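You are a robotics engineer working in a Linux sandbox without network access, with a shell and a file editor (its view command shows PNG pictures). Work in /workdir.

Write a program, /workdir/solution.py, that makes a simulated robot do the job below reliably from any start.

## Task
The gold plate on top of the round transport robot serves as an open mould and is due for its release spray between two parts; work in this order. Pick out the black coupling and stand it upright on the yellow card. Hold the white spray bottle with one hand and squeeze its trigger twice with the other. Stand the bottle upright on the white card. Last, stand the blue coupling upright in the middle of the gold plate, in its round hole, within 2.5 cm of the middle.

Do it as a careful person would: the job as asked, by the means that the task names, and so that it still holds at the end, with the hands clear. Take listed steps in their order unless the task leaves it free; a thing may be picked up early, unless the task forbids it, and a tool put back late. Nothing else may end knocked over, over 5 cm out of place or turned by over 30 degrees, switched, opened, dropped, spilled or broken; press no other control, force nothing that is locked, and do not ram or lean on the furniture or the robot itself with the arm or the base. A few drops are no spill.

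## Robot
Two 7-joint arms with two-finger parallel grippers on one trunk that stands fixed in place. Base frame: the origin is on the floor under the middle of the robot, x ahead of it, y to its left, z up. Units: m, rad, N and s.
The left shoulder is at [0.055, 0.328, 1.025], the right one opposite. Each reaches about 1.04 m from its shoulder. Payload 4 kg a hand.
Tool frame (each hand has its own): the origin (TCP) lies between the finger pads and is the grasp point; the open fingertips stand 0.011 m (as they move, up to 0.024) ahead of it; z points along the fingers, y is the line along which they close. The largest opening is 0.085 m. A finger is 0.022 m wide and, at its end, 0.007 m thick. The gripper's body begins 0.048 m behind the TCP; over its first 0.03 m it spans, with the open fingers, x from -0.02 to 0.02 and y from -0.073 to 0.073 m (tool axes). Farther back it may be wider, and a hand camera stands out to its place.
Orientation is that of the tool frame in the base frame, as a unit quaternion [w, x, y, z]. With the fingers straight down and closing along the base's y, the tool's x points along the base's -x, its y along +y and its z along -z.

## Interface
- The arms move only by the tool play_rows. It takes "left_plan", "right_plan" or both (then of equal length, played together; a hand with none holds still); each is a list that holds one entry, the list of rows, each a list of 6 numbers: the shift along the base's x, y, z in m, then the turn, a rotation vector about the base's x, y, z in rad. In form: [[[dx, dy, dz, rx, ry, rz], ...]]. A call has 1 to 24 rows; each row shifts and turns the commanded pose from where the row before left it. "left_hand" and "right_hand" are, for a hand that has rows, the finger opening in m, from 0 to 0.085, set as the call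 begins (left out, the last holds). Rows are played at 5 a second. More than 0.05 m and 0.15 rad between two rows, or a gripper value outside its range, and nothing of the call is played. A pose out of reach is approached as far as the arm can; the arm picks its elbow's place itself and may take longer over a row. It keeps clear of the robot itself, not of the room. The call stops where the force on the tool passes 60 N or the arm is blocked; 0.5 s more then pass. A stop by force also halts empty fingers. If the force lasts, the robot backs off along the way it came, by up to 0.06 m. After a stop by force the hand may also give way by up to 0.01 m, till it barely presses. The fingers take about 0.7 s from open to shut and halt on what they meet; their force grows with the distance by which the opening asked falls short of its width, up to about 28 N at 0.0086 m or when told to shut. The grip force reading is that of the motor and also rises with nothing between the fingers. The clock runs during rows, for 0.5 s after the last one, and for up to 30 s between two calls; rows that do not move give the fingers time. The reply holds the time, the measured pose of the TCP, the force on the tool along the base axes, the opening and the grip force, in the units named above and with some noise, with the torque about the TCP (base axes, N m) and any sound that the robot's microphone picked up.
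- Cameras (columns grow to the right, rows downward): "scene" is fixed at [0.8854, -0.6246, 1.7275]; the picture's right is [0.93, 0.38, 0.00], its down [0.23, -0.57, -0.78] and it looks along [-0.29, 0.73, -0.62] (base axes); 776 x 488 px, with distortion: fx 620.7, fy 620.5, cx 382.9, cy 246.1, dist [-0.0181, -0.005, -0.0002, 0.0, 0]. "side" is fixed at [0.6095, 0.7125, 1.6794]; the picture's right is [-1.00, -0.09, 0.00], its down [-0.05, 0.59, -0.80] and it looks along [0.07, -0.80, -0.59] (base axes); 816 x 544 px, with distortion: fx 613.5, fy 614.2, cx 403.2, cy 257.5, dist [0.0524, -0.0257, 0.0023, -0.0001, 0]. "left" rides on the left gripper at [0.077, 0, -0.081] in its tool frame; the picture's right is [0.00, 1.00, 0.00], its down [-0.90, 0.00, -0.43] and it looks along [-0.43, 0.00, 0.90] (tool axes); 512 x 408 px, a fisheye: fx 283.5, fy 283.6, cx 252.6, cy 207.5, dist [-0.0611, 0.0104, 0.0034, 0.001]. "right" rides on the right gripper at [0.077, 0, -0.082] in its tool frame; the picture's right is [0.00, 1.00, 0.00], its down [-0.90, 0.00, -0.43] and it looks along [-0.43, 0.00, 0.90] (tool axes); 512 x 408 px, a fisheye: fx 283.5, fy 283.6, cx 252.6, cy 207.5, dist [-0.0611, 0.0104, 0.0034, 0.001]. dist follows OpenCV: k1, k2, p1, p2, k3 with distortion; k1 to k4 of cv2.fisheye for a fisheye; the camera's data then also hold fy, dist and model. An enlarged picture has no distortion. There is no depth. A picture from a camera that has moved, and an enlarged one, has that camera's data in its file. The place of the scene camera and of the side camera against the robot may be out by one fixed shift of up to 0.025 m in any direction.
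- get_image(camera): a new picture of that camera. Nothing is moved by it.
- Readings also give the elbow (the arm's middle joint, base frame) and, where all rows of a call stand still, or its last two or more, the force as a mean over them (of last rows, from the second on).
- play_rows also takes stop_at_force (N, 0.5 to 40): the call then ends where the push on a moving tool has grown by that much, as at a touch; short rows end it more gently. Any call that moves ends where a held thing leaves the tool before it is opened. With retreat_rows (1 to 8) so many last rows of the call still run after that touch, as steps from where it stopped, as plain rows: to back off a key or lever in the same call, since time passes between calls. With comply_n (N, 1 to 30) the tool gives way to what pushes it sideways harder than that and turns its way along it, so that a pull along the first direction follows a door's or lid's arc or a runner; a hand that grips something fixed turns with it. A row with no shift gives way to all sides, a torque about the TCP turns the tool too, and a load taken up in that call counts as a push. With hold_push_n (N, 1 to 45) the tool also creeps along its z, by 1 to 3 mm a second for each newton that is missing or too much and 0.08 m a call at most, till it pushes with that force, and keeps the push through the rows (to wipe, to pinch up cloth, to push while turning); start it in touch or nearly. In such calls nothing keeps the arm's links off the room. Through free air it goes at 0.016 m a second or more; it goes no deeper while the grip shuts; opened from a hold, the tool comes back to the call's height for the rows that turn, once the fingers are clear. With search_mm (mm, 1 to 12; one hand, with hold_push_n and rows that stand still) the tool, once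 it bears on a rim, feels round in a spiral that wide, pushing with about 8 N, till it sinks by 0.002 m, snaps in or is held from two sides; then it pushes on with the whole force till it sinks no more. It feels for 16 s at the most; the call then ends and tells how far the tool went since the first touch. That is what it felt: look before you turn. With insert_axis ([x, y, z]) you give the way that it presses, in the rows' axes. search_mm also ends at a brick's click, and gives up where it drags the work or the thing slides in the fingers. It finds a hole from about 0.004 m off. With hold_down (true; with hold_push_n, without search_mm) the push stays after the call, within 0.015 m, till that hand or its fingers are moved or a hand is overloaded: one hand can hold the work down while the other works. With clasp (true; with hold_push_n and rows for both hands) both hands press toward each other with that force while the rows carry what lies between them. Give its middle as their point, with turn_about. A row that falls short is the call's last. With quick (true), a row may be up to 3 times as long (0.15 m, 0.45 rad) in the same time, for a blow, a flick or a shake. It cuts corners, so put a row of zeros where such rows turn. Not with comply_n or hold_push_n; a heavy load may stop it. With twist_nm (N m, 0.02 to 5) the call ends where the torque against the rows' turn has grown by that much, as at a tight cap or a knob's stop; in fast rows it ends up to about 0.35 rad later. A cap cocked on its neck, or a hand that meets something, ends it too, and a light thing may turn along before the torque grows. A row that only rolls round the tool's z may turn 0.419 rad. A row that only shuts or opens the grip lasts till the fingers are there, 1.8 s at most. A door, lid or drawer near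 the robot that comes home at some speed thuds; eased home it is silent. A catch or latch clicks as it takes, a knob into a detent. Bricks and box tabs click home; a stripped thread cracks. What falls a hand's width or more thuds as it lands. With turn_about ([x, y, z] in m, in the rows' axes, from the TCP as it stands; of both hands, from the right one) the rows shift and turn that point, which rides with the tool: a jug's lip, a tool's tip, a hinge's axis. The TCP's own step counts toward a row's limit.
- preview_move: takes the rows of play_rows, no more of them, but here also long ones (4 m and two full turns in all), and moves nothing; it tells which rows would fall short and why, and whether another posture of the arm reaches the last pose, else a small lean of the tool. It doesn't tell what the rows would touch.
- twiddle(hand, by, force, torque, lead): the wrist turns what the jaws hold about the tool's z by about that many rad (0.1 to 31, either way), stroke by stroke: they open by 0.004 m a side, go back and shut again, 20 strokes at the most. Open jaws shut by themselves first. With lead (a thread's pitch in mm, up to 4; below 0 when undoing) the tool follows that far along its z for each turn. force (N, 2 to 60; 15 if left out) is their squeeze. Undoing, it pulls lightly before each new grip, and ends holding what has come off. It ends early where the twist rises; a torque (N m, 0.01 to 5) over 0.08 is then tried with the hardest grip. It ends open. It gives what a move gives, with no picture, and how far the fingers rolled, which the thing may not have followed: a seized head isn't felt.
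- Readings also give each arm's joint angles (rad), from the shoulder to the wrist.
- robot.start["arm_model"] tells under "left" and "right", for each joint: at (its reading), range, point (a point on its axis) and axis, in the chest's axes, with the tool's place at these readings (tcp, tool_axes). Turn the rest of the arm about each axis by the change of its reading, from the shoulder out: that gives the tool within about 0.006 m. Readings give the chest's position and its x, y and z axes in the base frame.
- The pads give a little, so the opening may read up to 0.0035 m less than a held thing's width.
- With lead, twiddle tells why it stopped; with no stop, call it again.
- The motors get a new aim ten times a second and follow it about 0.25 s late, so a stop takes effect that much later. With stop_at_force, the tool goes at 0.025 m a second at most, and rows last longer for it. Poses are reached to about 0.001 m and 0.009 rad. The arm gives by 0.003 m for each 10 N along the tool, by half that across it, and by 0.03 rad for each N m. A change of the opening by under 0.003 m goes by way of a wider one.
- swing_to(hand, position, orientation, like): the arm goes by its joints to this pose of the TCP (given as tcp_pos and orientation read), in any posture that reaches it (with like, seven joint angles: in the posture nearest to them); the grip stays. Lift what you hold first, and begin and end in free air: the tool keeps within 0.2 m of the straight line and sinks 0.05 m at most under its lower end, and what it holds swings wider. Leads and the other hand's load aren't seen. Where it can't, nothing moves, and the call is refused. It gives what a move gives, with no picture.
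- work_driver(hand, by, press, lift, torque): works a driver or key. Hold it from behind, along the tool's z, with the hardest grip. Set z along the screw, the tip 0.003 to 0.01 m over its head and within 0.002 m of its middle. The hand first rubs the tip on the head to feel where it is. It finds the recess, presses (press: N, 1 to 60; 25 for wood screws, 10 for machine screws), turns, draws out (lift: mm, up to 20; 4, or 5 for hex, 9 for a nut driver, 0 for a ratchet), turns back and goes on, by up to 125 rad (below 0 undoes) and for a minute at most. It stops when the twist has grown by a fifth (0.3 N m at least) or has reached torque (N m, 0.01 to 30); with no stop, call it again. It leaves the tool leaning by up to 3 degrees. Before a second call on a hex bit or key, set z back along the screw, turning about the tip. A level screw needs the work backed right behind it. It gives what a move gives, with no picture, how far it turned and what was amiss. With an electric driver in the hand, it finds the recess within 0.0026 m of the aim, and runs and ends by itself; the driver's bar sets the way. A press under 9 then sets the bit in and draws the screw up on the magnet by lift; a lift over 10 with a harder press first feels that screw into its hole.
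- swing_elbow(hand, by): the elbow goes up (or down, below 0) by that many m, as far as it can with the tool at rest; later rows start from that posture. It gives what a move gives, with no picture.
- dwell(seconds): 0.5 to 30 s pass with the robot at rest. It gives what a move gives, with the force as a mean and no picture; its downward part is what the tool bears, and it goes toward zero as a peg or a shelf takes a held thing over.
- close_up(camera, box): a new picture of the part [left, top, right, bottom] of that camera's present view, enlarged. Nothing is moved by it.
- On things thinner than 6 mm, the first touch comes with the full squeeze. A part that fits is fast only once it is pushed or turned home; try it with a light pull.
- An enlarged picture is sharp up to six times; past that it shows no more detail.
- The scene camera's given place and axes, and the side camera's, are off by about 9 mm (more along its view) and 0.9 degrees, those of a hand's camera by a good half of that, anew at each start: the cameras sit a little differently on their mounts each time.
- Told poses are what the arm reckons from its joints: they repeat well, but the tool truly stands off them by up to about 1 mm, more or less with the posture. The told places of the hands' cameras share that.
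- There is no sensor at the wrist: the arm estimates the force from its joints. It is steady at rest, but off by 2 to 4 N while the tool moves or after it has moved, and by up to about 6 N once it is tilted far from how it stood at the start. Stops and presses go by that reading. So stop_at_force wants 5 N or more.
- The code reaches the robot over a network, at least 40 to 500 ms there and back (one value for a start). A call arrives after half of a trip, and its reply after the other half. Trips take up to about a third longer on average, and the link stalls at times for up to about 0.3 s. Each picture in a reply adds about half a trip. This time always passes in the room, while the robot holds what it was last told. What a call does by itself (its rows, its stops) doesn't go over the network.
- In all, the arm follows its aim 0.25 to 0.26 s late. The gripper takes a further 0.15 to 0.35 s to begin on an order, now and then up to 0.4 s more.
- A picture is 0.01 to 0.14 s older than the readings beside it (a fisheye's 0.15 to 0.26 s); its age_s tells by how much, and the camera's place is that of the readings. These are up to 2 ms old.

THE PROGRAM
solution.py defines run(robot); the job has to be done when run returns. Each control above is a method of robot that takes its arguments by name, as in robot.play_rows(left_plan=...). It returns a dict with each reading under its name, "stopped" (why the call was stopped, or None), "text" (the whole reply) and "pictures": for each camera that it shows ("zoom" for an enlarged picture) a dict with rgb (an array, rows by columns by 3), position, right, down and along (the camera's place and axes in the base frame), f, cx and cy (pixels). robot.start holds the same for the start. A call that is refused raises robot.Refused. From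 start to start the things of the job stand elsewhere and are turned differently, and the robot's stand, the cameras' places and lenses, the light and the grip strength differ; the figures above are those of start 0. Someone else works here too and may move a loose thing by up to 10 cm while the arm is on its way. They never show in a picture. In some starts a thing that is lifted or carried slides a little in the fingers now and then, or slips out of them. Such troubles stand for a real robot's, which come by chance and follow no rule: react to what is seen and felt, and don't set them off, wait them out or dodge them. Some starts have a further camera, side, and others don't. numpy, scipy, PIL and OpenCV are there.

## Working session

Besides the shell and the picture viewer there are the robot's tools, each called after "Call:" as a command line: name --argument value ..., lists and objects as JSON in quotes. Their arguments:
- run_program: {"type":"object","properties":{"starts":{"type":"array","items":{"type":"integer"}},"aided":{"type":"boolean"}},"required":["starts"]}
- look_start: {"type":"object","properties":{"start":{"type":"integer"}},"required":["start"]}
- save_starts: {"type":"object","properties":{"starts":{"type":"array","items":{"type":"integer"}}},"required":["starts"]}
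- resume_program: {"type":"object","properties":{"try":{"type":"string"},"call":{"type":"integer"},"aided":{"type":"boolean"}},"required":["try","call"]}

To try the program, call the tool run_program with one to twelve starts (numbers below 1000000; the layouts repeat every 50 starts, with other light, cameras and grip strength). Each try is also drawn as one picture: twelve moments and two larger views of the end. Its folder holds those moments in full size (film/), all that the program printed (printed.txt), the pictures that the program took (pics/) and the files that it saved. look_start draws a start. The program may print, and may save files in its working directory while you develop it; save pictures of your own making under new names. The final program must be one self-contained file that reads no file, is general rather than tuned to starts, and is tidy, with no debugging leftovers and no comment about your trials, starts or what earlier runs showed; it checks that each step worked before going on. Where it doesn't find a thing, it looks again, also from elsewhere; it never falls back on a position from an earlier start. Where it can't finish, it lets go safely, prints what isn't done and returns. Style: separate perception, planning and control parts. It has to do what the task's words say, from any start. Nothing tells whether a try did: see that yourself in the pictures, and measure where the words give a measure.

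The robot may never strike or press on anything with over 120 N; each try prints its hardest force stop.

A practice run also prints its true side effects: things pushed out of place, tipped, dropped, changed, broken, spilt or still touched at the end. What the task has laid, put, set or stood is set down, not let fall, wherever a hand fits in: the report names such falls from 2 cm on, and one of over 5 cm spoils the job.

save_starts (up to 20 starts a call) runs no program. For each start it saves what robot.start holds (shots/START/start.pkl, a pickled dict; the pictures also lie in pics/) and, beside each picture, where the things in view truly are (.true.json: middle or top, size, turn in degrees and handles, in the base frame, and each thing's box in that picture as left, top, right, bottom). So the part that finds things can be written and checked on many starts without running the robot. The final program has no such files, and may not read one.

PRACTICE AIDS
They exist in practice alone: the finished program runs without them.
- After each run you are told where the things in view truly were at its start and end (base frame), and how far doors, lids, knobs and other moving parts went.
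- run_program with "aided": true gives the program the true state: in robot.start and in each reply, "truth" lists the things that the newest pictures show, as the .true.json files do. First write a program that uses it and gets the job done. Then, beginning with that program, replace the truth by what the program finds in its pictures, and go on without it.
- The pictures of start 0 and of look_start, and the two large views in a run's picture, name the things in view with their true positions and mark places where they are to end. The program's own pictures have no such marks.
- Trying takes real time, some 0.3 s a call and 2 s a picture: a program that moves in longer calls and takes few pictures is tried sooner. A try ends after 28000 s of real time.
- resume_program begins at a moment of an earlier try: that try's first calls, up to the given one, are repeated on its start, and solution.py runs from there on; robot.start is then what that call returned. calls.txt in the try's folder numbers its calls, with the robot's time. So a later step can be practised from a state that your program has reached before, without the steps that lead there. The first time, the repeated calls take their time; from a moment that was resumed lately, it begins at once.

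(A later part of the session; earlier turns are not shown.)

View /workdir/dev/a.png

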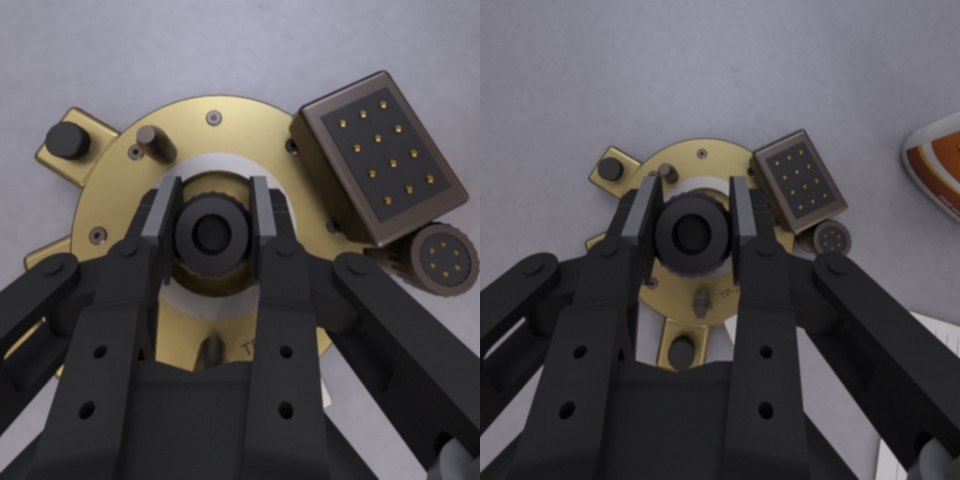

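```bash
cd /workdir && ls && wc -l src/* dev/*.py && cat src/10_geometry.py && cat src/20_models.py
```

```text
dev
pics
runs
shots
solution.py
src
start0
  105 src/10_geometry.py
  207 src/20_models.py
  239 src/30_perception.py
   43 dev/ba.py
   36 dev/ba2.py
   64 dev/base0.py
   23 dev/col.py
   56 dev/exp1.py
   16 dev/exp2.py
   42 dev/exp3.py
   26 dev/exp4.py
   26 dev/exp5.py
   22 dev/expc.py
   62 dev/gcal.py
   32 dev/gcal2.py
   18 dev/kin0.py
   12 dev/mont.py
   34 dev/off1.py
   28 dev/rect.py
    9 dev/summ.py
   14 dev/top.py
 1114 total
"""Change the part in an open mould, with release spray in between.

The black coupling goes from the gold plate to the yellow card. One hand then aims the spray
bottle at the plate while the other squeezes its trigger twice, the bottle goes to the white
card, and the blue coupling goes into the plate's hole.

Parts: geometry, models, perception, planning, control, job.
Poses are 4 x 4 matrices in the base frame; lengths are in m unless marked as mm.
"""
from collections import namedtuple
from itertools import product

import cv2
import numpy as np
from scipy.ndimage import map_coordinates
from scipy.optimize import least_squares, minimize
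from scipy.spatial import ConvexHull
from scipy.spatial.transform import Rotation

DEG = np.pi / 180
SIDES = ("left", "right")


class Setback(Exception):
    """A step did not go as planned; the scene has to be looked at afresh."""


# ======================================================================================
# Geometry
# ======================================================================================

def rigid(position=(0, 0, 0), turn=(0, 0, 0)):
    """The pose with this position and this rotation vector."""
    pose = np.eye(4)
    pose[:3, :3] = cv2.Rodrigues(np.array(turn, float))[0]
    pose[:3, 3] = position
    return pose


def invert(pose):
    return np.linalg.inv(pose)


def apply(pose, points):
    return np.asarray(points) @ pose[:3, :3].T + pose[:3, 3]


def turn_between(first, second):
    """The rotation vector, in base axes, that takes the first pose's axes to the second's."""
    return Rotation.from_matrix(second[:3, :3] @ first[:3, :3].T).as_rotvec()


def separation(first, second):
    """The distance and the angle between two poses."""
    return (np.linalg.norm(second[:3, 3] - first[:3, 3]),
            np.linalg.norm(turn_between(first, second)))


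def nudged(pose, shift=(0, 0, 0), turn=(0, 0, 0)):
    """The pose shifted, and turned about its own origin, in base axes."""
    result = rigid(turn=turn) @ pose
    result[:3, 3] = pose[:3, 3] + shift
    return result


def raised(pose, height):
    return nudged(pose, (0, 0, height))


def backed(tool, distance):
    return tool @ rigid((0, 0, -distance))


def line(first, second, step, swing):
    """Poses on the straight way from the first to the second, the first left out."""
    shift, turn = second[:3, 3] - first[:3, 3], turn_between(first, second)
    count = int(np.ceil(max(np.linalg.norm(shift) / step, np.linalg.norm(turn) / swing, 1e-6)))
    return [nudged(first, shift * k / count, turn * k / count) for k in range(1, count + 1)]


def tool_pose(point, heading, dip):
    """A tool at the point that closes level, its camera on top, pointing down by the dip."""
    level = np.array([[0, 0, 1, 0], [0, -1, 0, 0], [1, 0, 0, 0], [0, 0, 0, 1.0]])
    return rigid(point, (0, 0, heading)) @ rigid(turn=(0, dip, 0)) @ level


def bearing(vector):
    return np.arctan2(vector[1], vector[0])


def wrap(angle):
    return (angle + np.pi) % (2 * np.pi) - np.pi


def lean(pose):
    """The angle between a pose's z axis and the vertical."""
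    return np.arccos(np.clip(pose[2, 2], -1, 1))


def disc_grid(centre, radius, step):
    ticks = np.arange(-int(radius / step), int(radius / step) + 1) * step
    grid = np.array(list(product(ticks, ticks)))
    return grid[np.linalg.norm(grid, axis=1) <= radius] + centre[:2]


# ======================================================================================
# Models: the shapes of the things, of the transport robot's top and of the gripper
# ======================================================================================

TOP_Z = 1.04
TOP_RADIUS = 0.35
CARD_THICKNESS = 0.0015
HOLE_FLOOR = 0.008
NOZZLE = np.array([0.059, 0, 0.2595])

BLACK, BLUE = "black coupling", "blue coupling"
YELLOW, WHITE = "yellow card", "white card"
PLATE, BOTTLE = "gold plate", "spray bottle"
STANDING = "standing"

COLOURS = ("any", "orange", "label", "plastic", "yellow", "white", "gold", "steel", "blue", "black")

Decal = namedtuple("Decal", "colour points normal")


def oval(a, z, b=None, at=(0, 0), power=2.0, count=16):
    """Points round a level oval with the half axes a and b."""
    angles = np.arange(count) * 2 * np.pi / count
    unit = np.c_[np.cos(angles), np.sin(angles)]
    unit = np.sign(unit) * np.abs(unit) ** (2 / power)
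    return np.c_[unit * (a, b or a) + at, np.full(count, z)]


def lathe(*levels, at=(0, 0), count=16):
    """A round body from (radius, height) pairs."""
    return np.vstack([oval(radius, z, at=at, count=count) for radius, z in levels])


def block(xs, ys, zs, turn=0.0):
    return apply(rigid(turn=(0, 0, turn)), list(product(xs, ys, zs)))


def slab(outline, half_width):
    """A flat body from its outline in x and z."""
    return np.array([(x, y, z) for x, z in outline for y in (-half_width, half_width)])


class Part:
    """A convex piece of a thing, given in mm, with what is printed on it."""

    def __init__(self, colour, points, decals=()):
        self.colour = COLOURS.index(colour)
        self.points = np.asarray(points) / 1000
        self.centre = self.points.mean(axis=0)
        self.radius = np.linalg.norm(self.points - self.centre, axis=1).max()
        self.planes = np.unique(ConvexHull(self.points).equations.round(5), axis=0)
        self.decals = [Decal(COLOURS.index(name), np.asarray(outline) / 1000, np.asarray(normal))
                       for name, outline, normal in decals]

    def distance(self, points):
        """A lower bound of each point's distance from the part; below zero inside it."""
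        return (points @ self.planes[:, :3].T + self.planes[:, 3]).max(axis=1)


class Shape:
    """A thing: its parts, the ways it can rest, and points (mm) that show its key colour."""

    def __init__(self, parts, key, probes, rests=None, period=2 * np.pi):
        self.parts = parts
        self.key = COLOURS.index(key)
        self.probes = np.asarray(probes) / 1000
        self.rests = {STANDING: np.eye(4), **(rests or {})}
        self.period = period
        self.points = np.vstack([part.points for part in parts])
        low, high = self.points.min(axis=0), self.points.max(axis=0)
        self.centre = (low + high) / 2
        self.radius = np.linalg.norm(self.points - self.centre, axis=1).max()


def coupling_shape(colour):
    """Origin under the threaded foot, z along the axis."""
    parts = [Part(colour, lathe((10, 0), (10, 9))),
             Part(colour, lathe((14.3, 9), (14.3, 18))),
             Part("any", lathe((12, 18), (12, 25))),
             Part(colour, lathe((14, 25), (15, 37), (15, 49), (12, 55)))]
    probes = [(0, 0, z) for z in (5, 13, 30, 38, 46, 52)]
    return Shape(parts, colour, probes, {"lying": rigid((-0.0275, 0, 0.0145), (0, 90 * DEG, 0))},
                 period=0)


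def card_shape(colour):
    probes = list(product((-52, -26, 0, 26, 52), (-28, 0, 28), (1,)))
    return Shape([Part(colour, block((-63.5, 63.5), (-38, 38), (0.5, 1.5)))], colour, probes,
                 period=np.pi)


def plate_shape():
    """Origin under the middle of the hole, x toward the connector block."""
    up = (0, 0, 1)
    parts = [Part("gold", lathe((66, 0), (66, 28), count=24),
                  [("steel", oval(36, 28), up), ("any", oval(28, 28), up)]),
             Part("gold", block((-86, -64), (-26, 26), (0, 28))),
             Part("gold", block((55, 103), (-34, 34), (0, 26))),
             Part("any", block((48, 88), (-29, 29), (26, 61))),
             Part("any", lathe((12, 10), (12, 61), at=(68, -43), count=8)),
             Part("steel", block((-15, 15), (-81, -63), (3, 29)))]
    parts += [Part("any", lathe((5.8, 28), (5.8, 54), (3.8, 61), at=pin, count=12))
              for pin in ((-8.5, 43), (-22, -44))]
    probes = [oval(52, 28, count=12)]
    for angle, inner in ((125 * DEG, 66), (-125 * DEG, 66), (np.pi, 86)):
        outward = np.array([np.cos(angle), np.sin(angle)])
        parts.append(Part("gold", block((inner, inner + 33), (-15.5, 15.5), (0, 28), angle)))
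        parts.append(Part("any", lathe((9, 28), (9, 36), at=outward * (inner + 20), count=8)))
        probes.append(block((inner + 4, inner + 28), (-11, 11), (26,), angle))
    return Shape(parts, "gold", np.vstack(probes))


def bottle_shape():
    """Origin under the neck, z up the axis, x the way the nozzle points."""
    def flank(x):
        return 29 * (1 - abs(x / 52) ** 3) ** (1 / 3)

    def label(colour, side, edges, low, high):
        return [(colour, [(x, side * flank(x), z) for x in (a, b) for z in (low, high)],
                 (flank(a) - flank(b), side * (b - a), 0)) for a, b in zip(edges, edges[1:])]

    edges = (-45, -34, -15, 15, 34, 45)
    labels = (label("label", 1, edges, 16, 88) + label("label", -1, edges, 16, 88)
              + label("plastic", -1, (-41.5, -34, -15, 15, 34, 41.5), 18, 77))
    levels = ((48, 26, 0, 3), (52, 29, 6, 3), (52, 29, 92, 3), (47, 27.5, 110, 2.8),
              (39, 25, 127, 2.5), (23, 19, 160, 2.2), (14.5, 14.3, 180, 2))
    body = np.vstack([oval(a, z, b, power=power) for a, b, z, power in levels])
    parts = [Part("plastic", body, labels),
             Part("plastic", lathe((14, 180), (14, 207))),
             Part("orange", lathe((16.3, 207), (16.3, 227))),
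             Part("orange", lathe((10.5, 227), (10.5, 238))),
             Part("plastic", slab([(-19, 238), (10, 239), (45, 250), (45, 267), (41, 270),
                                   (-24, 267)], 11)),
             Part("plastic", slab([(-19, 238), (-24, 267), (-34, 261), (-41, 230), (-36, 226)], 11)),
             Part("orange", block((45, 59), (-8, 8), (251, 268))),
             Part("orange", slab([(33, 245), (41, 247), (47, 220), (40, 220)], 7.5)),
             Part("orange", slab([(40, 220), (47, 220), (44, 200), (38.5, 200)], 7.5))]
    probes = [(52, 0, 259), (55, 0, 262), (39, 0, 236), (43, 0, 220), (42, 0, 205),
              (0, 0, 212), (8, 8, 212), (8, -8, 212), (-8, 8, 212), (-8, -8, 212)]
    rests = {"on its front": rigid((0, -0.1, 0.029), (-90 * DEG, 0, 0)),
             "on its back": rigid((0, 0.1, 0.029), (90 * DEG, 0, 0))}
    return Shape(parts, "orange", probes, rests)


SHAPES = {BOTTLE: bottle_shape(), PLATE: plate_shape(),
          BLUE: coupling_shape("blue"), BLACK: coupling_shape("black"),
          YELLOW: card_shape("yellow"), WHITE: card_shape("white")}

WRIST_LENGTH = 0.31
UPPER_ARM, FOREARM = 0.421, 0.314
LINK_RADIUS = 0.048
LENS = np.array([0.077, 0, -0.0815])
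LENS_AXES = np.array([[0, -0.9027, -0.4303], [1, 0, 0], [0, -0.4303, 0.9027]])


def hand_balls(gap):
    """Balls (x, y, z, radius) in the tool frame that fill the hand and wrist at this opening."""
    half = 500 * gap
    tip = np.sqrt(57 ** 2 - (half - 5) ** 2) - 32
    finger = [(x, half + 3.5, tip - back, 3.6)
              for x in (-7.5, -2.5, 2.5, 7.5) for back in np.linspace(3.5, 34, 6)]
    finger += [(x, half + out, tip - back, radius) for x in (-3, 3)
               for out, back, radius in ((6, 12, 5.5), (7, 20, 6), (9, 29, 7), (11, 37, 8))]
    joint, root = np.array([half + 8, tip - 44]), np.array([13, -80])
    finger += [(x, *(joint + share * (root - joint)), 7)
               for x in (-11, 0, 11) for share in (0, 0.2, 0.4, 0.6)]
    finger += [(x, half * share + out, (tip - 11) * share - back, 11) for x in (-4, 4)
               for share, out, back in ((1, 19, 42), (0.85, 27, 55), (0.6, 35, 68), (0.3, 38, 82))]
    finger = np.array(finger)
    body = [(x, y, -60, 12) for x in (-8, 8) for y in (-12, 0, 12)]
    body += [(0, y, -82, 25) for y in (-16, 16)] + [(0, 0, -112, 42)]
    body += [(0, 0, -back, 1000 * LINK_RADIUS) for back in range(150, 320, 32)]
    body += [(x, y, z, 17) for y in (-8, 8) for x, z in ((80, -94), (66, -104), (50, -118))]
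    body += [(56, y, -168, 22) for y in (-28, 0, 28)]
    return np.vstack([finger, finger * (1, -1, 1, 1), body]) / 1000


def placed_balls(pose, balls):
    return np.c_[apply(pose, balls[:, :3]), balls[:, 3]]


def link_balls(first, second):
    return np.c_[np.linspace(first, second, 9), np.full(9, LINK_RADIUS)]


def gripper_edges():
    """Edges of the open gripper in the tool frame: points, directions, and ways to the light side.

    They are the sides of the pads and the rims of the holes in the inner links.
    """
    rows = []
    for first, second, count, light in (((11, 44.05, -24.5), (11, 44.05, 7), 10, (0, 1, 0)),
                                        ((11, 49.02, -24.5), (11, 49.02, -1), 6, (0, -1, 0)),
                                        ((-11, 42.5, -24.5), (-11, 42.5, 6), 10, (-1, 0, 0)),
                                        ((-6, 42.5, 11), (6, 42.5, 11), 6, (0, 0, 1)),
                                        ((11, 45.5, -26.52), (11, 47.5, -26.52), 3, (0, 0, 1))):
        along = np.subtract(second, first)
        rows += [(point, along / np.linalg.norm(along), light)
                 for point in np.linspace(first, second, count)]
    for hole, angle in product(((16.95, 30.63, -56.82), (16.95, 24.83, -63.62)), range(0, 360, 30)):
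        out = np.array([0, np.cos(angle * DEG), np.sin(angle * DEG)])
        rows.append((hole + 1.21 * out, (0, -out[2], out[1]), out))
    rows = np.array(rows, float)
    points, along, light = np.concatenate([rows, rows * (1, -1, 1)]).transpose(1, 0, 2)
    return points / 1000, along, light
```

```bash
cd /workdir && cat src/30_perception.py && cat dev/off1.py
```

```text
# ======================================================================================
# Perception: models are matched to the colours in enlarged pictures of the hand cameras
# ======================================================================================

Match = namedtuple("Match", "pose score agreement seen")


def picture_pose(picture):
    """The camera's pose as a picture tells it: x right, y down, z along the view."""
    pose = rigid(picture["position"])
    axes = np.column_stack([picture["right"], picture["down"], picture["along"]])
    pose[:3, :3] = Rotation.from_matrix(axes).as_matrix()
    return pose


def pinhole(picture, points):
    """The pixels of points that are given in the camera's frame."""
    depth = np.maximum(points[..., 2:], 0.01)
    return points[..., :2] / depth * picture["f"] + (picture["cx"], picture["cy"])


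def sample(image, pixels):
    return map_coordinates(image, [pixels[..., 1], pixels[..., 0]], order=1, mode="nearest")


def log_grey(picture, blur):
    return cv2.GaussianBlur(np.log(picture["rgb"].mean(axis=2) + 12), (0, 0), blur)


def fit_mount(picture, told):
    """The camera's true pose in the tool frame, from a picture of the open gripper, or None."""
    points, along, light = gripper_edges()

    def pixels(where, error):
        return pinhole(picture, apply(invert(nudged(told, error[:3], error[3:])), where))

    grey, error = log_grey(picture, 1.5), np.zeros(6)
    for span, count in ((0.021, 29), (0.0015, 7)):
        shifts = error[:3] + np.array(list(product(np.linspace(-span, span, count), repeat=3)))
        lighter, darker = (sample(grey, pixels(points + side * light - shifts[:, None], np.zeros(6)))
                           for side in (0.0012, -0.0012))
        error[:3] = shifts[np.tanh((lighter - darker) / 0.4).mean(axis=1).argmax()]

    grey = np.exp(log_grey(picture, 0.8))
    for span in (4, 3, 2):
        at = pixels(points, error)
        normal = (pixels(points + 1e-4 * along, error) - at) @ np.array([[0, 1], [-1, 0]])
        normal /= np.linalg.norm(normal, axis=1, keepdims=True)
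        normal *= np.sign(((pixels(points + 1e-4 * light, error) - at) * normal).sum(1))[:, None]
        steps = np.arange(-span, span + 0.01, 0.2)
        rise = np.stack([sample(grey, at + (step + 0.6) * normal)
                         - sample(grey, at + (step - 0.6) * normal) for step in steps], axis=1)
        edge = steps[rise.argmax(axis=1)]
        sharp = (rise.max(axis=1) > 0.05 * sample(grey, at)) & (np.abs(edge) < span - 0.1)
        found = at + edge[:, None] * normal

        def misfit(trial):
            off = ((pixels(points, trial) - found) * normal).sum(axis=1) * sharp
            return np.r_[off / 0.4, trial[:3] / 0.005, trial[3:] / 0.006]

        result = least_squares(misfit, error, loss="soft_l1", x_scale=0.01)
        error = result.x
    if (sharp & (np.abs(result.fun[:-6]) < 2)).mean() < 0.6:
        return None
    return nudged(told, error[:3], error[3:])


def colour_maps(rgb, grey):
    """For each of COLOURS, how well each pixel suits it, from -1 to 1; grey is the top's colour."""
    def above(value, limit, width):
        return np.clip((value - limit) / width, -1, 1)

    def all_of(*maps):
        return np.minimum.reduce(maps)

    red, green, blue = cv2.split(cv2.GaussianBlur((rgb / grey).astype(np.float32), (0, 0), 0.7))
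    value = np.maximum.reduce([red, green, blue]) + 0.02
    redness, yellowness = (red - green) / value, (green - blue) / value
    warmth = redness + yellowness
    orange = all_of(above(redness, 0.28, 0.1), above(yellowness, 0.06, 0.08), above(value, 0.25, 0.1))
    yellow = all_of(above(yellowness, 0.38, 0.1), above(-redness, -0.3, 0.1), above(value, 0.85, 0.2))
    gold = all_of(above(yellowness, 0.14, 0.06), above(-redness, -0.3, 0.08), -yellow)
    white = all_of(above((red + green + blue) / 3, 1.15, 0.1), above(-np.abs(warmth), -0.22, 0.08))
    maps = {"any": 0 * value, "orange": orange, "label": 0.25 * orange + 0.05,
            "plastic": -0.3 * np.maximum(orange, 0) + 0.02 * white,
            "yellow": yellow, "white": white, "gold": gold, "steel": -gold,
            "blue": above(-warmth, 0.22, 0.1),
            "black": all_of(above(-value, -0.58, 0.12), above(-np.abs(warmth), -0.24, 0.08))}
    return np.stack([maps[name] for name in COLOURS])


class View:
    """One enlarged picture, with its camera's true pose and the arms as they stood."""

    def __init__(self, picture, pose, arms):
        self.picture, self.pose, self.arms = picture, pose, arms
        self.to_camera = invert(pose)
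        self.size = np.array(picture["rgb"].shape[1::-1])
        self.colours = self.maps = self.open = None

    def pixels(self, points):
        return pinhole(self.picture, apply(self.to_camera, points))

    def inside(self, pixels):
        return ((pixels >= 0) & (pixels <= self.size - 1)).all(axis=-1)

    def distance(self, points):
        return np.linalg.norm(points - self.pose[:3, 3], axis=-1)

    def balance(self, top_centre, earlier):
        """Judge colours against the bare top; its colour is returned, for later pictures."""
        rgb, data = self.picture["rgb"], self.picture
        rows, columns = np.mgrid[0:self.size[1]:4, 0:self.size[0]:4].reshape(2, -1)
        rays = np.c_[columns - data["cx"], rows - data["cy"], np.full(rows.size, data["f"])]
        rays = rays @ self.pose[:3, :3].T
        ground = self.pose[:3, 3] + rays * (TOP_Z - self.pose[2, 3]) / np.minimum(rays[:, 2:], -1)
        on_top = np.linalg.norm(ground[:, :2] - top_centre, axis=1) < TOP_RADIUS - 0.01
        shades = rgb[rows[on_top], columns[on_top]].astype(float)
        grey = np.median(shades, axis=0) if earlier is None else earlier
        ratios = shades / grey
        level = ratios.mean(axis=1)
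        bare = (np.ptp(ratios, axis=1) < 0.1 * level) & (level > 0.65) & (level < 1.45)
        if bare.sum() > 400:
            typical = np.percentile(level[bare], 40)
            grey = np.median(shades[bare & (np.abs(level - typical) < 0.12)], axis=0)
        self.colours = colour_maps(rgb, grey)
        return grey

    def disregard(self, outlines, nearer_than):
        """Leave out of matching what these convex bodies, or arms this near the camera, cover."""
        hidden = np.zeros(self.size[::-1], np.uint8)
        for points in outlines:
            if apply(self.to_camera, points)[:, 2].min() > 0.02:
                cv2.fillConvexPoly(hidden, cv2.convexHull(self.pixels(points).astype(np.int32)), 1)
        hidden = cv2.dilate(hidden, np.ones((5, 5), np.uint8))
        local = apply(self.to_camera, self.arms[:, :3])
        for centre, radius, pixel in zip(local, self.arms[:, 3], pinhole(self.picture, local)):
            if centre[2] > 1.6 * radius + 0.015 and np.linalg.norm(centre) < nearer_than:
                size = self.picture["f"] * (radius + 0.002) * np.linalg.norm(centre) / centre[2] ** 2
                cv2.circle(hidden, (int(pixel[0]), int(pixel[1])), int(size), 1, -1)
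        self.open = 1 - hidden
        self.maps = self.colours * self.open

    def paint(self, shape, pose):
        """The thing's colour numbers as this view would show them, and where in the picture."""
        to_camera = self.to_camera @ pose
        eye = invert(to_camera)[:3, 3]
        pixels = pinhole(self.picture, apply(to_camera, shape.points))
        low = np.clip(pixels.min(axis=0), 0, self.size - 1).astype(int)
        high = np.clip(pixels.max(axis=0) + 2, low + 1, self.size).astype(int)
        canvas = np.zeros((high - low)[::-1], np.uint8)
        for part in sorted(shape.parts, key=lambda part: -part.distance(eye[None])[0]):
            facing = [decal for decal in part.decals if (eye - decal.points[0]) @ decal.normal > 0]
            for piece in [part] + facing:
                outline = (pinhole(self.picture, apply(to_camera, piece.points)) - low) * 16
                cv2.fillConvexPoly(canvas, cv2.convexHull(outline.astype(np.int32)), piece.colour,
                                   shift=4)
        return canvas, np.s_[low[1]:high[1], low[0]:high[0]]

    def evidence(self, shape, pose):
        """For the thing at this pose: the whole support, that of its key colour, and the area
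        of that colour in open view. All are areas at the thing, weighted by nearness."""
        canvas, window = self.paint(shape, pose)
        suits = np.take_along_axis(self.maps[(slice(None), *window)], canvas[None], axis=0)[0]
        key = canvas == shape.key
        distance = self.distance(apply(pose, shape.centre))
        weight = (distance / self.picture["f"]) ** 2 * min(0.3 / distance, 1.5)
        return weight * np.array([suits.sum(), suits[key].sum(), self.open[window][key].sum()])


def judge(shape, pose, views):
    score, key, area = sum(view.evidence(shape, pose) for view in views)
    return Match(pose, score, key / max(area, 1e-9), area)


def refine(shape, views, place, steps, rounds=2):
    """The best match near place(0); place turns parameters, of the sizes in steps, into a pose."""
    steps, best = np.array(steps), np.zeros(len(steps))
    for scale in 0.4 ** np.arange(rounds):
        simplex = best + scale * np.vstack([np.zeros(len(steps)), np.eye(len(steps))])
        best = minimize(lambda x: -judge(shape, place(x * steps), views).score, best,
                        method="Nelder-Mead", options={"initial_simplex": simplex, "xatol": 0.08 * scale,
                                                       "fatol": np.inf, "maxfev": 35 * len(steps)}).x
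    return judge(shape, place(best * steps), views)


def is_round(shape, pose):
    """Whether turning the thing about the vertical changes nothing."""
    return shape.period == 0 and abs(pose[2, 2]) > 0.99


def refine_resting(shape, views, pose, rounds=2):
    """The best match for a thing that may only slide and turn on what it rests on."""
    if is_round(shape, pose):
        return refine(shape, views, lambda x: nudged(pose, (*x, 0)), (0.005, 0.005), rounds)
    pivot = rigid(apply(pose, shape.centre))
    return refine(shape, views, lambda x: pivot @ rigid((x[0], x[1], 0), (0, 0, x[2]))
                  @ invert(pivot) @ pose, (0.007, 0.007, 0.15), rounds)


def search(shape, views, rest, places):
    """The best match for a thing that rests in this way at any of these places, turned any way."""
    count = 1 if is_round(shape, rest) else round((shape.period or 2 * np.pi) / (15 * DEG))
    turns = [rigid(turn=(0, 0, 15 * DEG * k)) @ rest for k in range(count)]
    support = np.zeros((count, len(places)))
    for view in views:
        blur = 0.003 * view.picture["f"] / view.distance(places.mean(axis=0))
        suits = cv2.GaussianBlur(view.maps[shape.key], (0, 0), blur)
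        for k, turn in enumerate(turns):
            pixels = view.pixels(places[:, None] + apply(turn, shape.probes))
            support[k] += (sample(suits, pixels) * view.inside(pixels)).mean(axis=1)
    matches = []
    for _ in range(40):
        k, index = np.unravel_index(support.argmax(), support.shape)
        matches.append(judge(shape, nudged(turns[k], places[index]), views))
        near = np.linalg.norm(places - places[index], axis=1) < 0.2 * shape.radius
        support[np.ix_(np.arange(k - 1, k + 2) % count, near)] = -np.inf
    matches.sort(key=lambda match: -match.score)
    matches = [refine_resting(shape, views, match.pose, rounds=1) for match in matches[:4]]
    return max(matches, key=lambda match: match.score)


def find_top(views):
    """The middle of the round top, from the step from its grey to its black rim, or None."""
    rim = oval(1, 0, count=72)
    greys = [log_grey(view.picture, 1.0) for view in views]
    centre = np.array([0.7, 0.0])
    for radius, step in ((0.3, 0.005), (0.008, 0.002)):
        places = disc_grid(centre, radius, step)
        places = np.c_[places, np.full(len(places), TOP_Z)][:, None]
        contrast = 0
        for view, grey in zip(views, greys):
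            inner, outer = (sample(grey, view.pixels(places + rim * (TOP_RADIUS + side)))
                            for side in (-0.006, 0.003))
            contrast = contrast + np.tanh((inner - outer) / 0.3).mean(axis=1) / len(views)
        centre = places[contrast.argmax(), 0, :2]
    return centre if contrast.max() > 0.3 else None


import pickle,glob,json,time,sys
src=''.join(open(f).read() for f in sorted(glob.glob('/workdir/src/[123]0_*.py')));exec(src)
np.set_printoptions(precision=1,suppress=True,linewidth=200)
def T4(pr): T=np.eye(4);T[:3,3],T[:3,:3]=pr;return T
def truth_pose(t):
    y=t['yaw']*DEG;p=rigid([*t['centre'][:2],t['foot_top_z'][0]],(0,0,y))
    if t['name']=='spray bottle': return p@rigid((.003,0,0),(0,0,np.pi))
    if t['name']=='large tool plate': return p@rigid((.0096,0,0))
    return p
def truths(T):
    g=lambda n,i=0:truth_pose([t for t in T if t['name']==n][i])
    return {BOTTLE:g('spray bottle'),PLATE:g('large tool plate'),BLUE:g(BLUE),BLACK:g(BLACK),YELLOW:g('index card'),WHITE:g('index card',1)}
if __name__=='__main__':
  for d in sorted(glob.glob('/workdir/runs/006_*')):
    A=pickle.load(open(d+'/shots.pkl','rb'));k=d.split('start')[1];TR=truths(json.load(open(f'/workdir/shots/{k}/pics/000_scene.true.json'))['things'])
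    views=[];t0=time.time()
    for h in SIDES:
        s=[s for s in A if s['tag']=='fingers' and s['cam']==h][0];tool=T4(s['pose'][h]);told=invert(tool)@picture_pose(s['pic']);told[:3,:3]=Rotation.from_matrix(LENS_AXES).as_matrix()
        m=fit_mount(s['pic'],told)
        s=[s for s in A if s['tag']=='table' and s['cam']==h][0]
        views.append(View(s['pic'],picture_pose(s['pic'])@invert(told)@m,np.vstack([placed_balls(T4(s['pose'][g]),hand_balls(.085)) for g in SIDES])))
    t1=time.time();c=find_top(views);out=f'{k:>2} cal{t1-t0:.1f}s top{c.round(3).tolist()} {time.time()-t1:.1f}s '
    if k=='0':
        for v in views:
            g=log_grey(v.picture,.5);print([(round(r,3),round(float(np.median(sample(g,v.pixels(np.r_[c,TOP_Z]+oval(r,0,count=72))))),1)) for r in np.arange(.338,.364,.002)])
    for v in views: v.balance(c,None)
    found={}
    for n,sh in SHAPES.items():
        t1=time.time()
        for v in views: v.disregard([apply(found[o],p.points) for o in found for p in SHAPES[o].parts if not(n==BLACK and o==PLATE and p.colour) and not (n==BLUE and o==PLATE)],9)
        g=disc_grid(c,TOP_RADIUS-.01,.01);m=search(sh,views,np.eye(4),np.c_[g,np.full(len(g),TR[n][2,3])]);found[n]=m.pose
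        e=(m.pose[:2,3]-TR[n][:2,3])*1e3;a=wrap(bearing(m.pose[:3,0])-bearing(TR[n][:3,0]));a=0 if not sh.period else (a+sh.period/2)%sh.period-sh.period/2
        out+=f'|{n[:4]} {e[0]:+.0f},{e[1]:+.0f},{a/DEG:+.0f} a{m.agreement:.2f} s{m.score*1e4:.0f} {time.time()-t1:.1f}s'
    print(out)
```

```bash
cd /workdir && cat dev/base0.py && cat dev/expc.py
```

```text
import pickle, numpy as np, cv2
from scipy.spatial.transform import Rotation as Rot
np.set_printoptions(precision=4,suppress=True,linewidth=200)
def unit(v): v=np.asarray(v,float); return v/np.linalg.norm(v)
def rotv(v): return Rot.from_rotvec(v).as_matrix()
def logr(R): return Rot.from_matrix(R).as_rotvec()
def tool_axes(az,dip,roll=0.):
    z=np.array([np.cos(az)*np.cos(dip),np.sin(az)*np.cos(dip),-np.sin(dip)])
    y=np.array([np.sin(az),-np.cos(az),0.])
    return np.column_stack([np.cross(y,z),y,z])@rotv([0,0,roll])
class Kin:
    def __init__(s,m,chest):
        s.at=np.array(m['at']);s.P=np.array(m['point'])+chest;s.A=np.array([unit(a) for a in m['axis']])
        s.tcp=np.array(m['tcp'])+chest;s.R=np.array(m['tool_axes']).T;s.lo,s.hi=np.array(m['range']).T
    def fk(s,q):
        Q=Rot.from_rotvec(s.A*(q-s.at)[:,None]).as_matrix();R=np.eye(3);t=np.zeros(3);P=np.zeros((7,3));A=np.zeros((7,3))
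        for i in range(7):
            P[i]=R@s.P[i]+t;A[i]=R@s.A[i];t=t+R@(s.P[i]-Q[i]@s.P[i]);R=R@Q[i]
        return R@s.tcp+t,R@s.R,P,A
    def ik(s,p,R,q=None):
        rest=np.array([0,.3,0,1.4,0,.3,0.]); q=rest.copy() if q is None else np.array(q,float)
        for it in range(80):
            x,Q,P,A=s.fk(q);e=np.r_[p-x,.3*logr(R@Q.T)]
            J=np.vstack([np.cross(A,x-P).T,.3*A.T]);Ji=J.T@np.linalg.inv(J@J.T+1e-3*np.eye(6))
            d=Ji@e
            if it<50: d+=.2*(np.eye(7)-np.linalg.pinv(J)@J)@((rest-q)*[.5,0,1,0,.2,0,.2])
            elif np.linalg.norm(e)<3e-4: break
            q=np.clip(q+d*min(1,.4/np.abs(d).max()),s.lo+.05,s.hi-.05)
        return q,np.linalg.norm(e)
class Bot:
    def __init__(s,robot):
        s.r=robot;s.last=robot.start;s.kin={h:Kin(robot.start['arm_model'][h],np.array(robot.start['chest position'])) for h in('left','right')} if 'arm_model' in robot.start else None
        s.shots=[];s.truth={}
        s.upd(robot.start)
    def upd(s,r):
        if 'left_tcp_pos' in r: s.last=r
        for t in r.get('truth',[]): s.truth[t['name']]=t
        return r
    def pose(s,h):
        w,x,y,z=s.last[h+'_orientation'];return np.array(s.last[h+'_tcp_pos']),Rot.from_quat([x,y,z,w]).as_matrix()
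    def rep(s,h,tag=''):
        l=s.last;print(tag,h,'t',l['time'],'stop',l['stopped'],l[h+'_tcp_pos'],'F',l[h+'_force'],'T',l[h+'_ft_torque'],'gap',l[h+'_finger_gap'],l[h+'_gripper_force'],'q',l[h+'_joint angles'])
    def swing(s,h,p,R):
        q,e=s.kin[h].ik(np.array(p),R);x,y,z,w=Rot.from_matrix(R).as_quat()
        s.upd(s.r.swing_to(hand=h,position=list(map(float,p)),orientation=[w,x,y,z],like=q.tolist()));print('like',q,e);s.rep(h,'swing')
    def move(s,h,p,R=None,gap=None,step=.03,turn=.1,**kw):
        p0,R0=s.pose(h);R=R0 if R is None else R;d=np.array(p)-p0;w=logr(R@R0.T)
        n=int(max(1,np.ceil(np.linalg.norm(d)/step),np.ceil(np.linalg.norm(w)/turn)))
        rows=[(np.r_[d,w]/n).tolist()]*n
        if gap is not None: kw[h+'_hand']=gap
        for i in range(0,n,24):
            s.upd(s.r.play_rows(**{h+'_plan':[rows[i:i+24]]},**kw))
            if s.last['stopped']: break
        p1,R1=s.pose(h);s.rep(h,'move err %.4f %.3f'%(np.linalg.norm(p1-p),np.linalg.norm(logr(R@R1.T))))
    def grip(s,h,gap,n=1):
        s.upd(s.r.play_rows(**{h+'_plan':[[[0.]*6]*n],h+'_hand':gap}));s.rep(h,'grip')
    def shot(s,cam,tag,box=None):
        r=s.upd(s.r.get_image(camera=cam) if box is None else s.r.close_up(camera=cam,box=box))
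        p=list(r['pictures'].values())[0]
        s.shots.append(dict(tag=tag,cam=cam,pic=p,pose={h:s.pose(h) for h in('left','right')},gap={h:s.last[h+'_finger_gap'] for h in('left','right')},truth=r.get('truth'),box=box));return p
    def save(s): pickle.dump(s.shots,open('shots.pkl','wb'))
def look_pose(cam,target,roll=0):
    d=np.array(target)-cam;az=np.arctan2(d[1],d[0]);dip=np.arctan2(-d[2],np.hypot(d[0],d[1]))
    R=tool_axes(az,dip-np.radians(15),roll);return np.array(cam)-R@[.077,0,-.081],R
def truth_pose(t):
    y=t['yaw']*DEG;p=rigid([*t['centre'][:2],t['foot_top_z'][0]],(0,0,y))
    if t['name']=='spray bottle': return p@rigid((.003,0,0),(0,0,np.pi))
    if t['name']=='large tool plate': return p@rigid((.0096,0,0))
    return p
def bottle_truth(TR):
    c=[t for t in TR if t['name']=='spray bottle'][0];g=[t for t in TR if t['name']=='spray bottle trigger'][0]
    C=np.array(c['centre']);v=np.array(g['pivot'])-C;ax=np.array(g['axis'],float);ax/=np.linalg.norm(ax)
    R=Rotation.align_vectors([v/np.linalg.norm(v),ax],[np.array([.033,0,.113])/np.hypot(.033,.113),[0,1,0]])[0].as_matrix()
    M=np.eye(4);M[:3,:3]=R;M[:3,3]=C-R@[.003,0,.135];return M,g['now']
class X:
    def __init__(s,robot):
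        s.r=robot;s.b=Bot(robot);s.b.rep=lambda *a:None
        s.hub={h:tool_pose((.35,k*.34,1.43),-k*35*DEG,35*DEG) for h,k in(('left',1),('right',-1))}
    def home(s):
        for h in s.hub: s.b.swing(h,s.hub[h][:3,3],s.hub[h][:3,:3])
    def T(s,h): p,R=s.b.pose(h);M=np.eye(4);M[:3,3]=p;M[:3,:3]=R;return M
    def mv(s,h,M,**k): s.b.move(h,M[:3,3],M[:3,:3],**k)
    def truth(s): return s.r.get_image(camera='scene')['truth']
    def inhand(s,h,tag):
        B,now=bottle_truth(s.truth());G=invert(B)@s.T(h);l=s.b.last
        print('  %-8s tcp in bottle %s dip %.1f yaw %.1f roll %.1f gap %.4f f %.0f F %s tilt %.1f trig %s'%(tag,(G[:3,3]*1e3).round(0),-np.arctan2(G[2,2],G[0,2])/DEG,np.arcsin(G[1,2])/DEG,np.arcsin(G[2,1])/DEG,l[h+'_finger_gap'],l[h+'_gripper_force'],l[h+'_force'],lean(B)/DEG,now));return B,G
```

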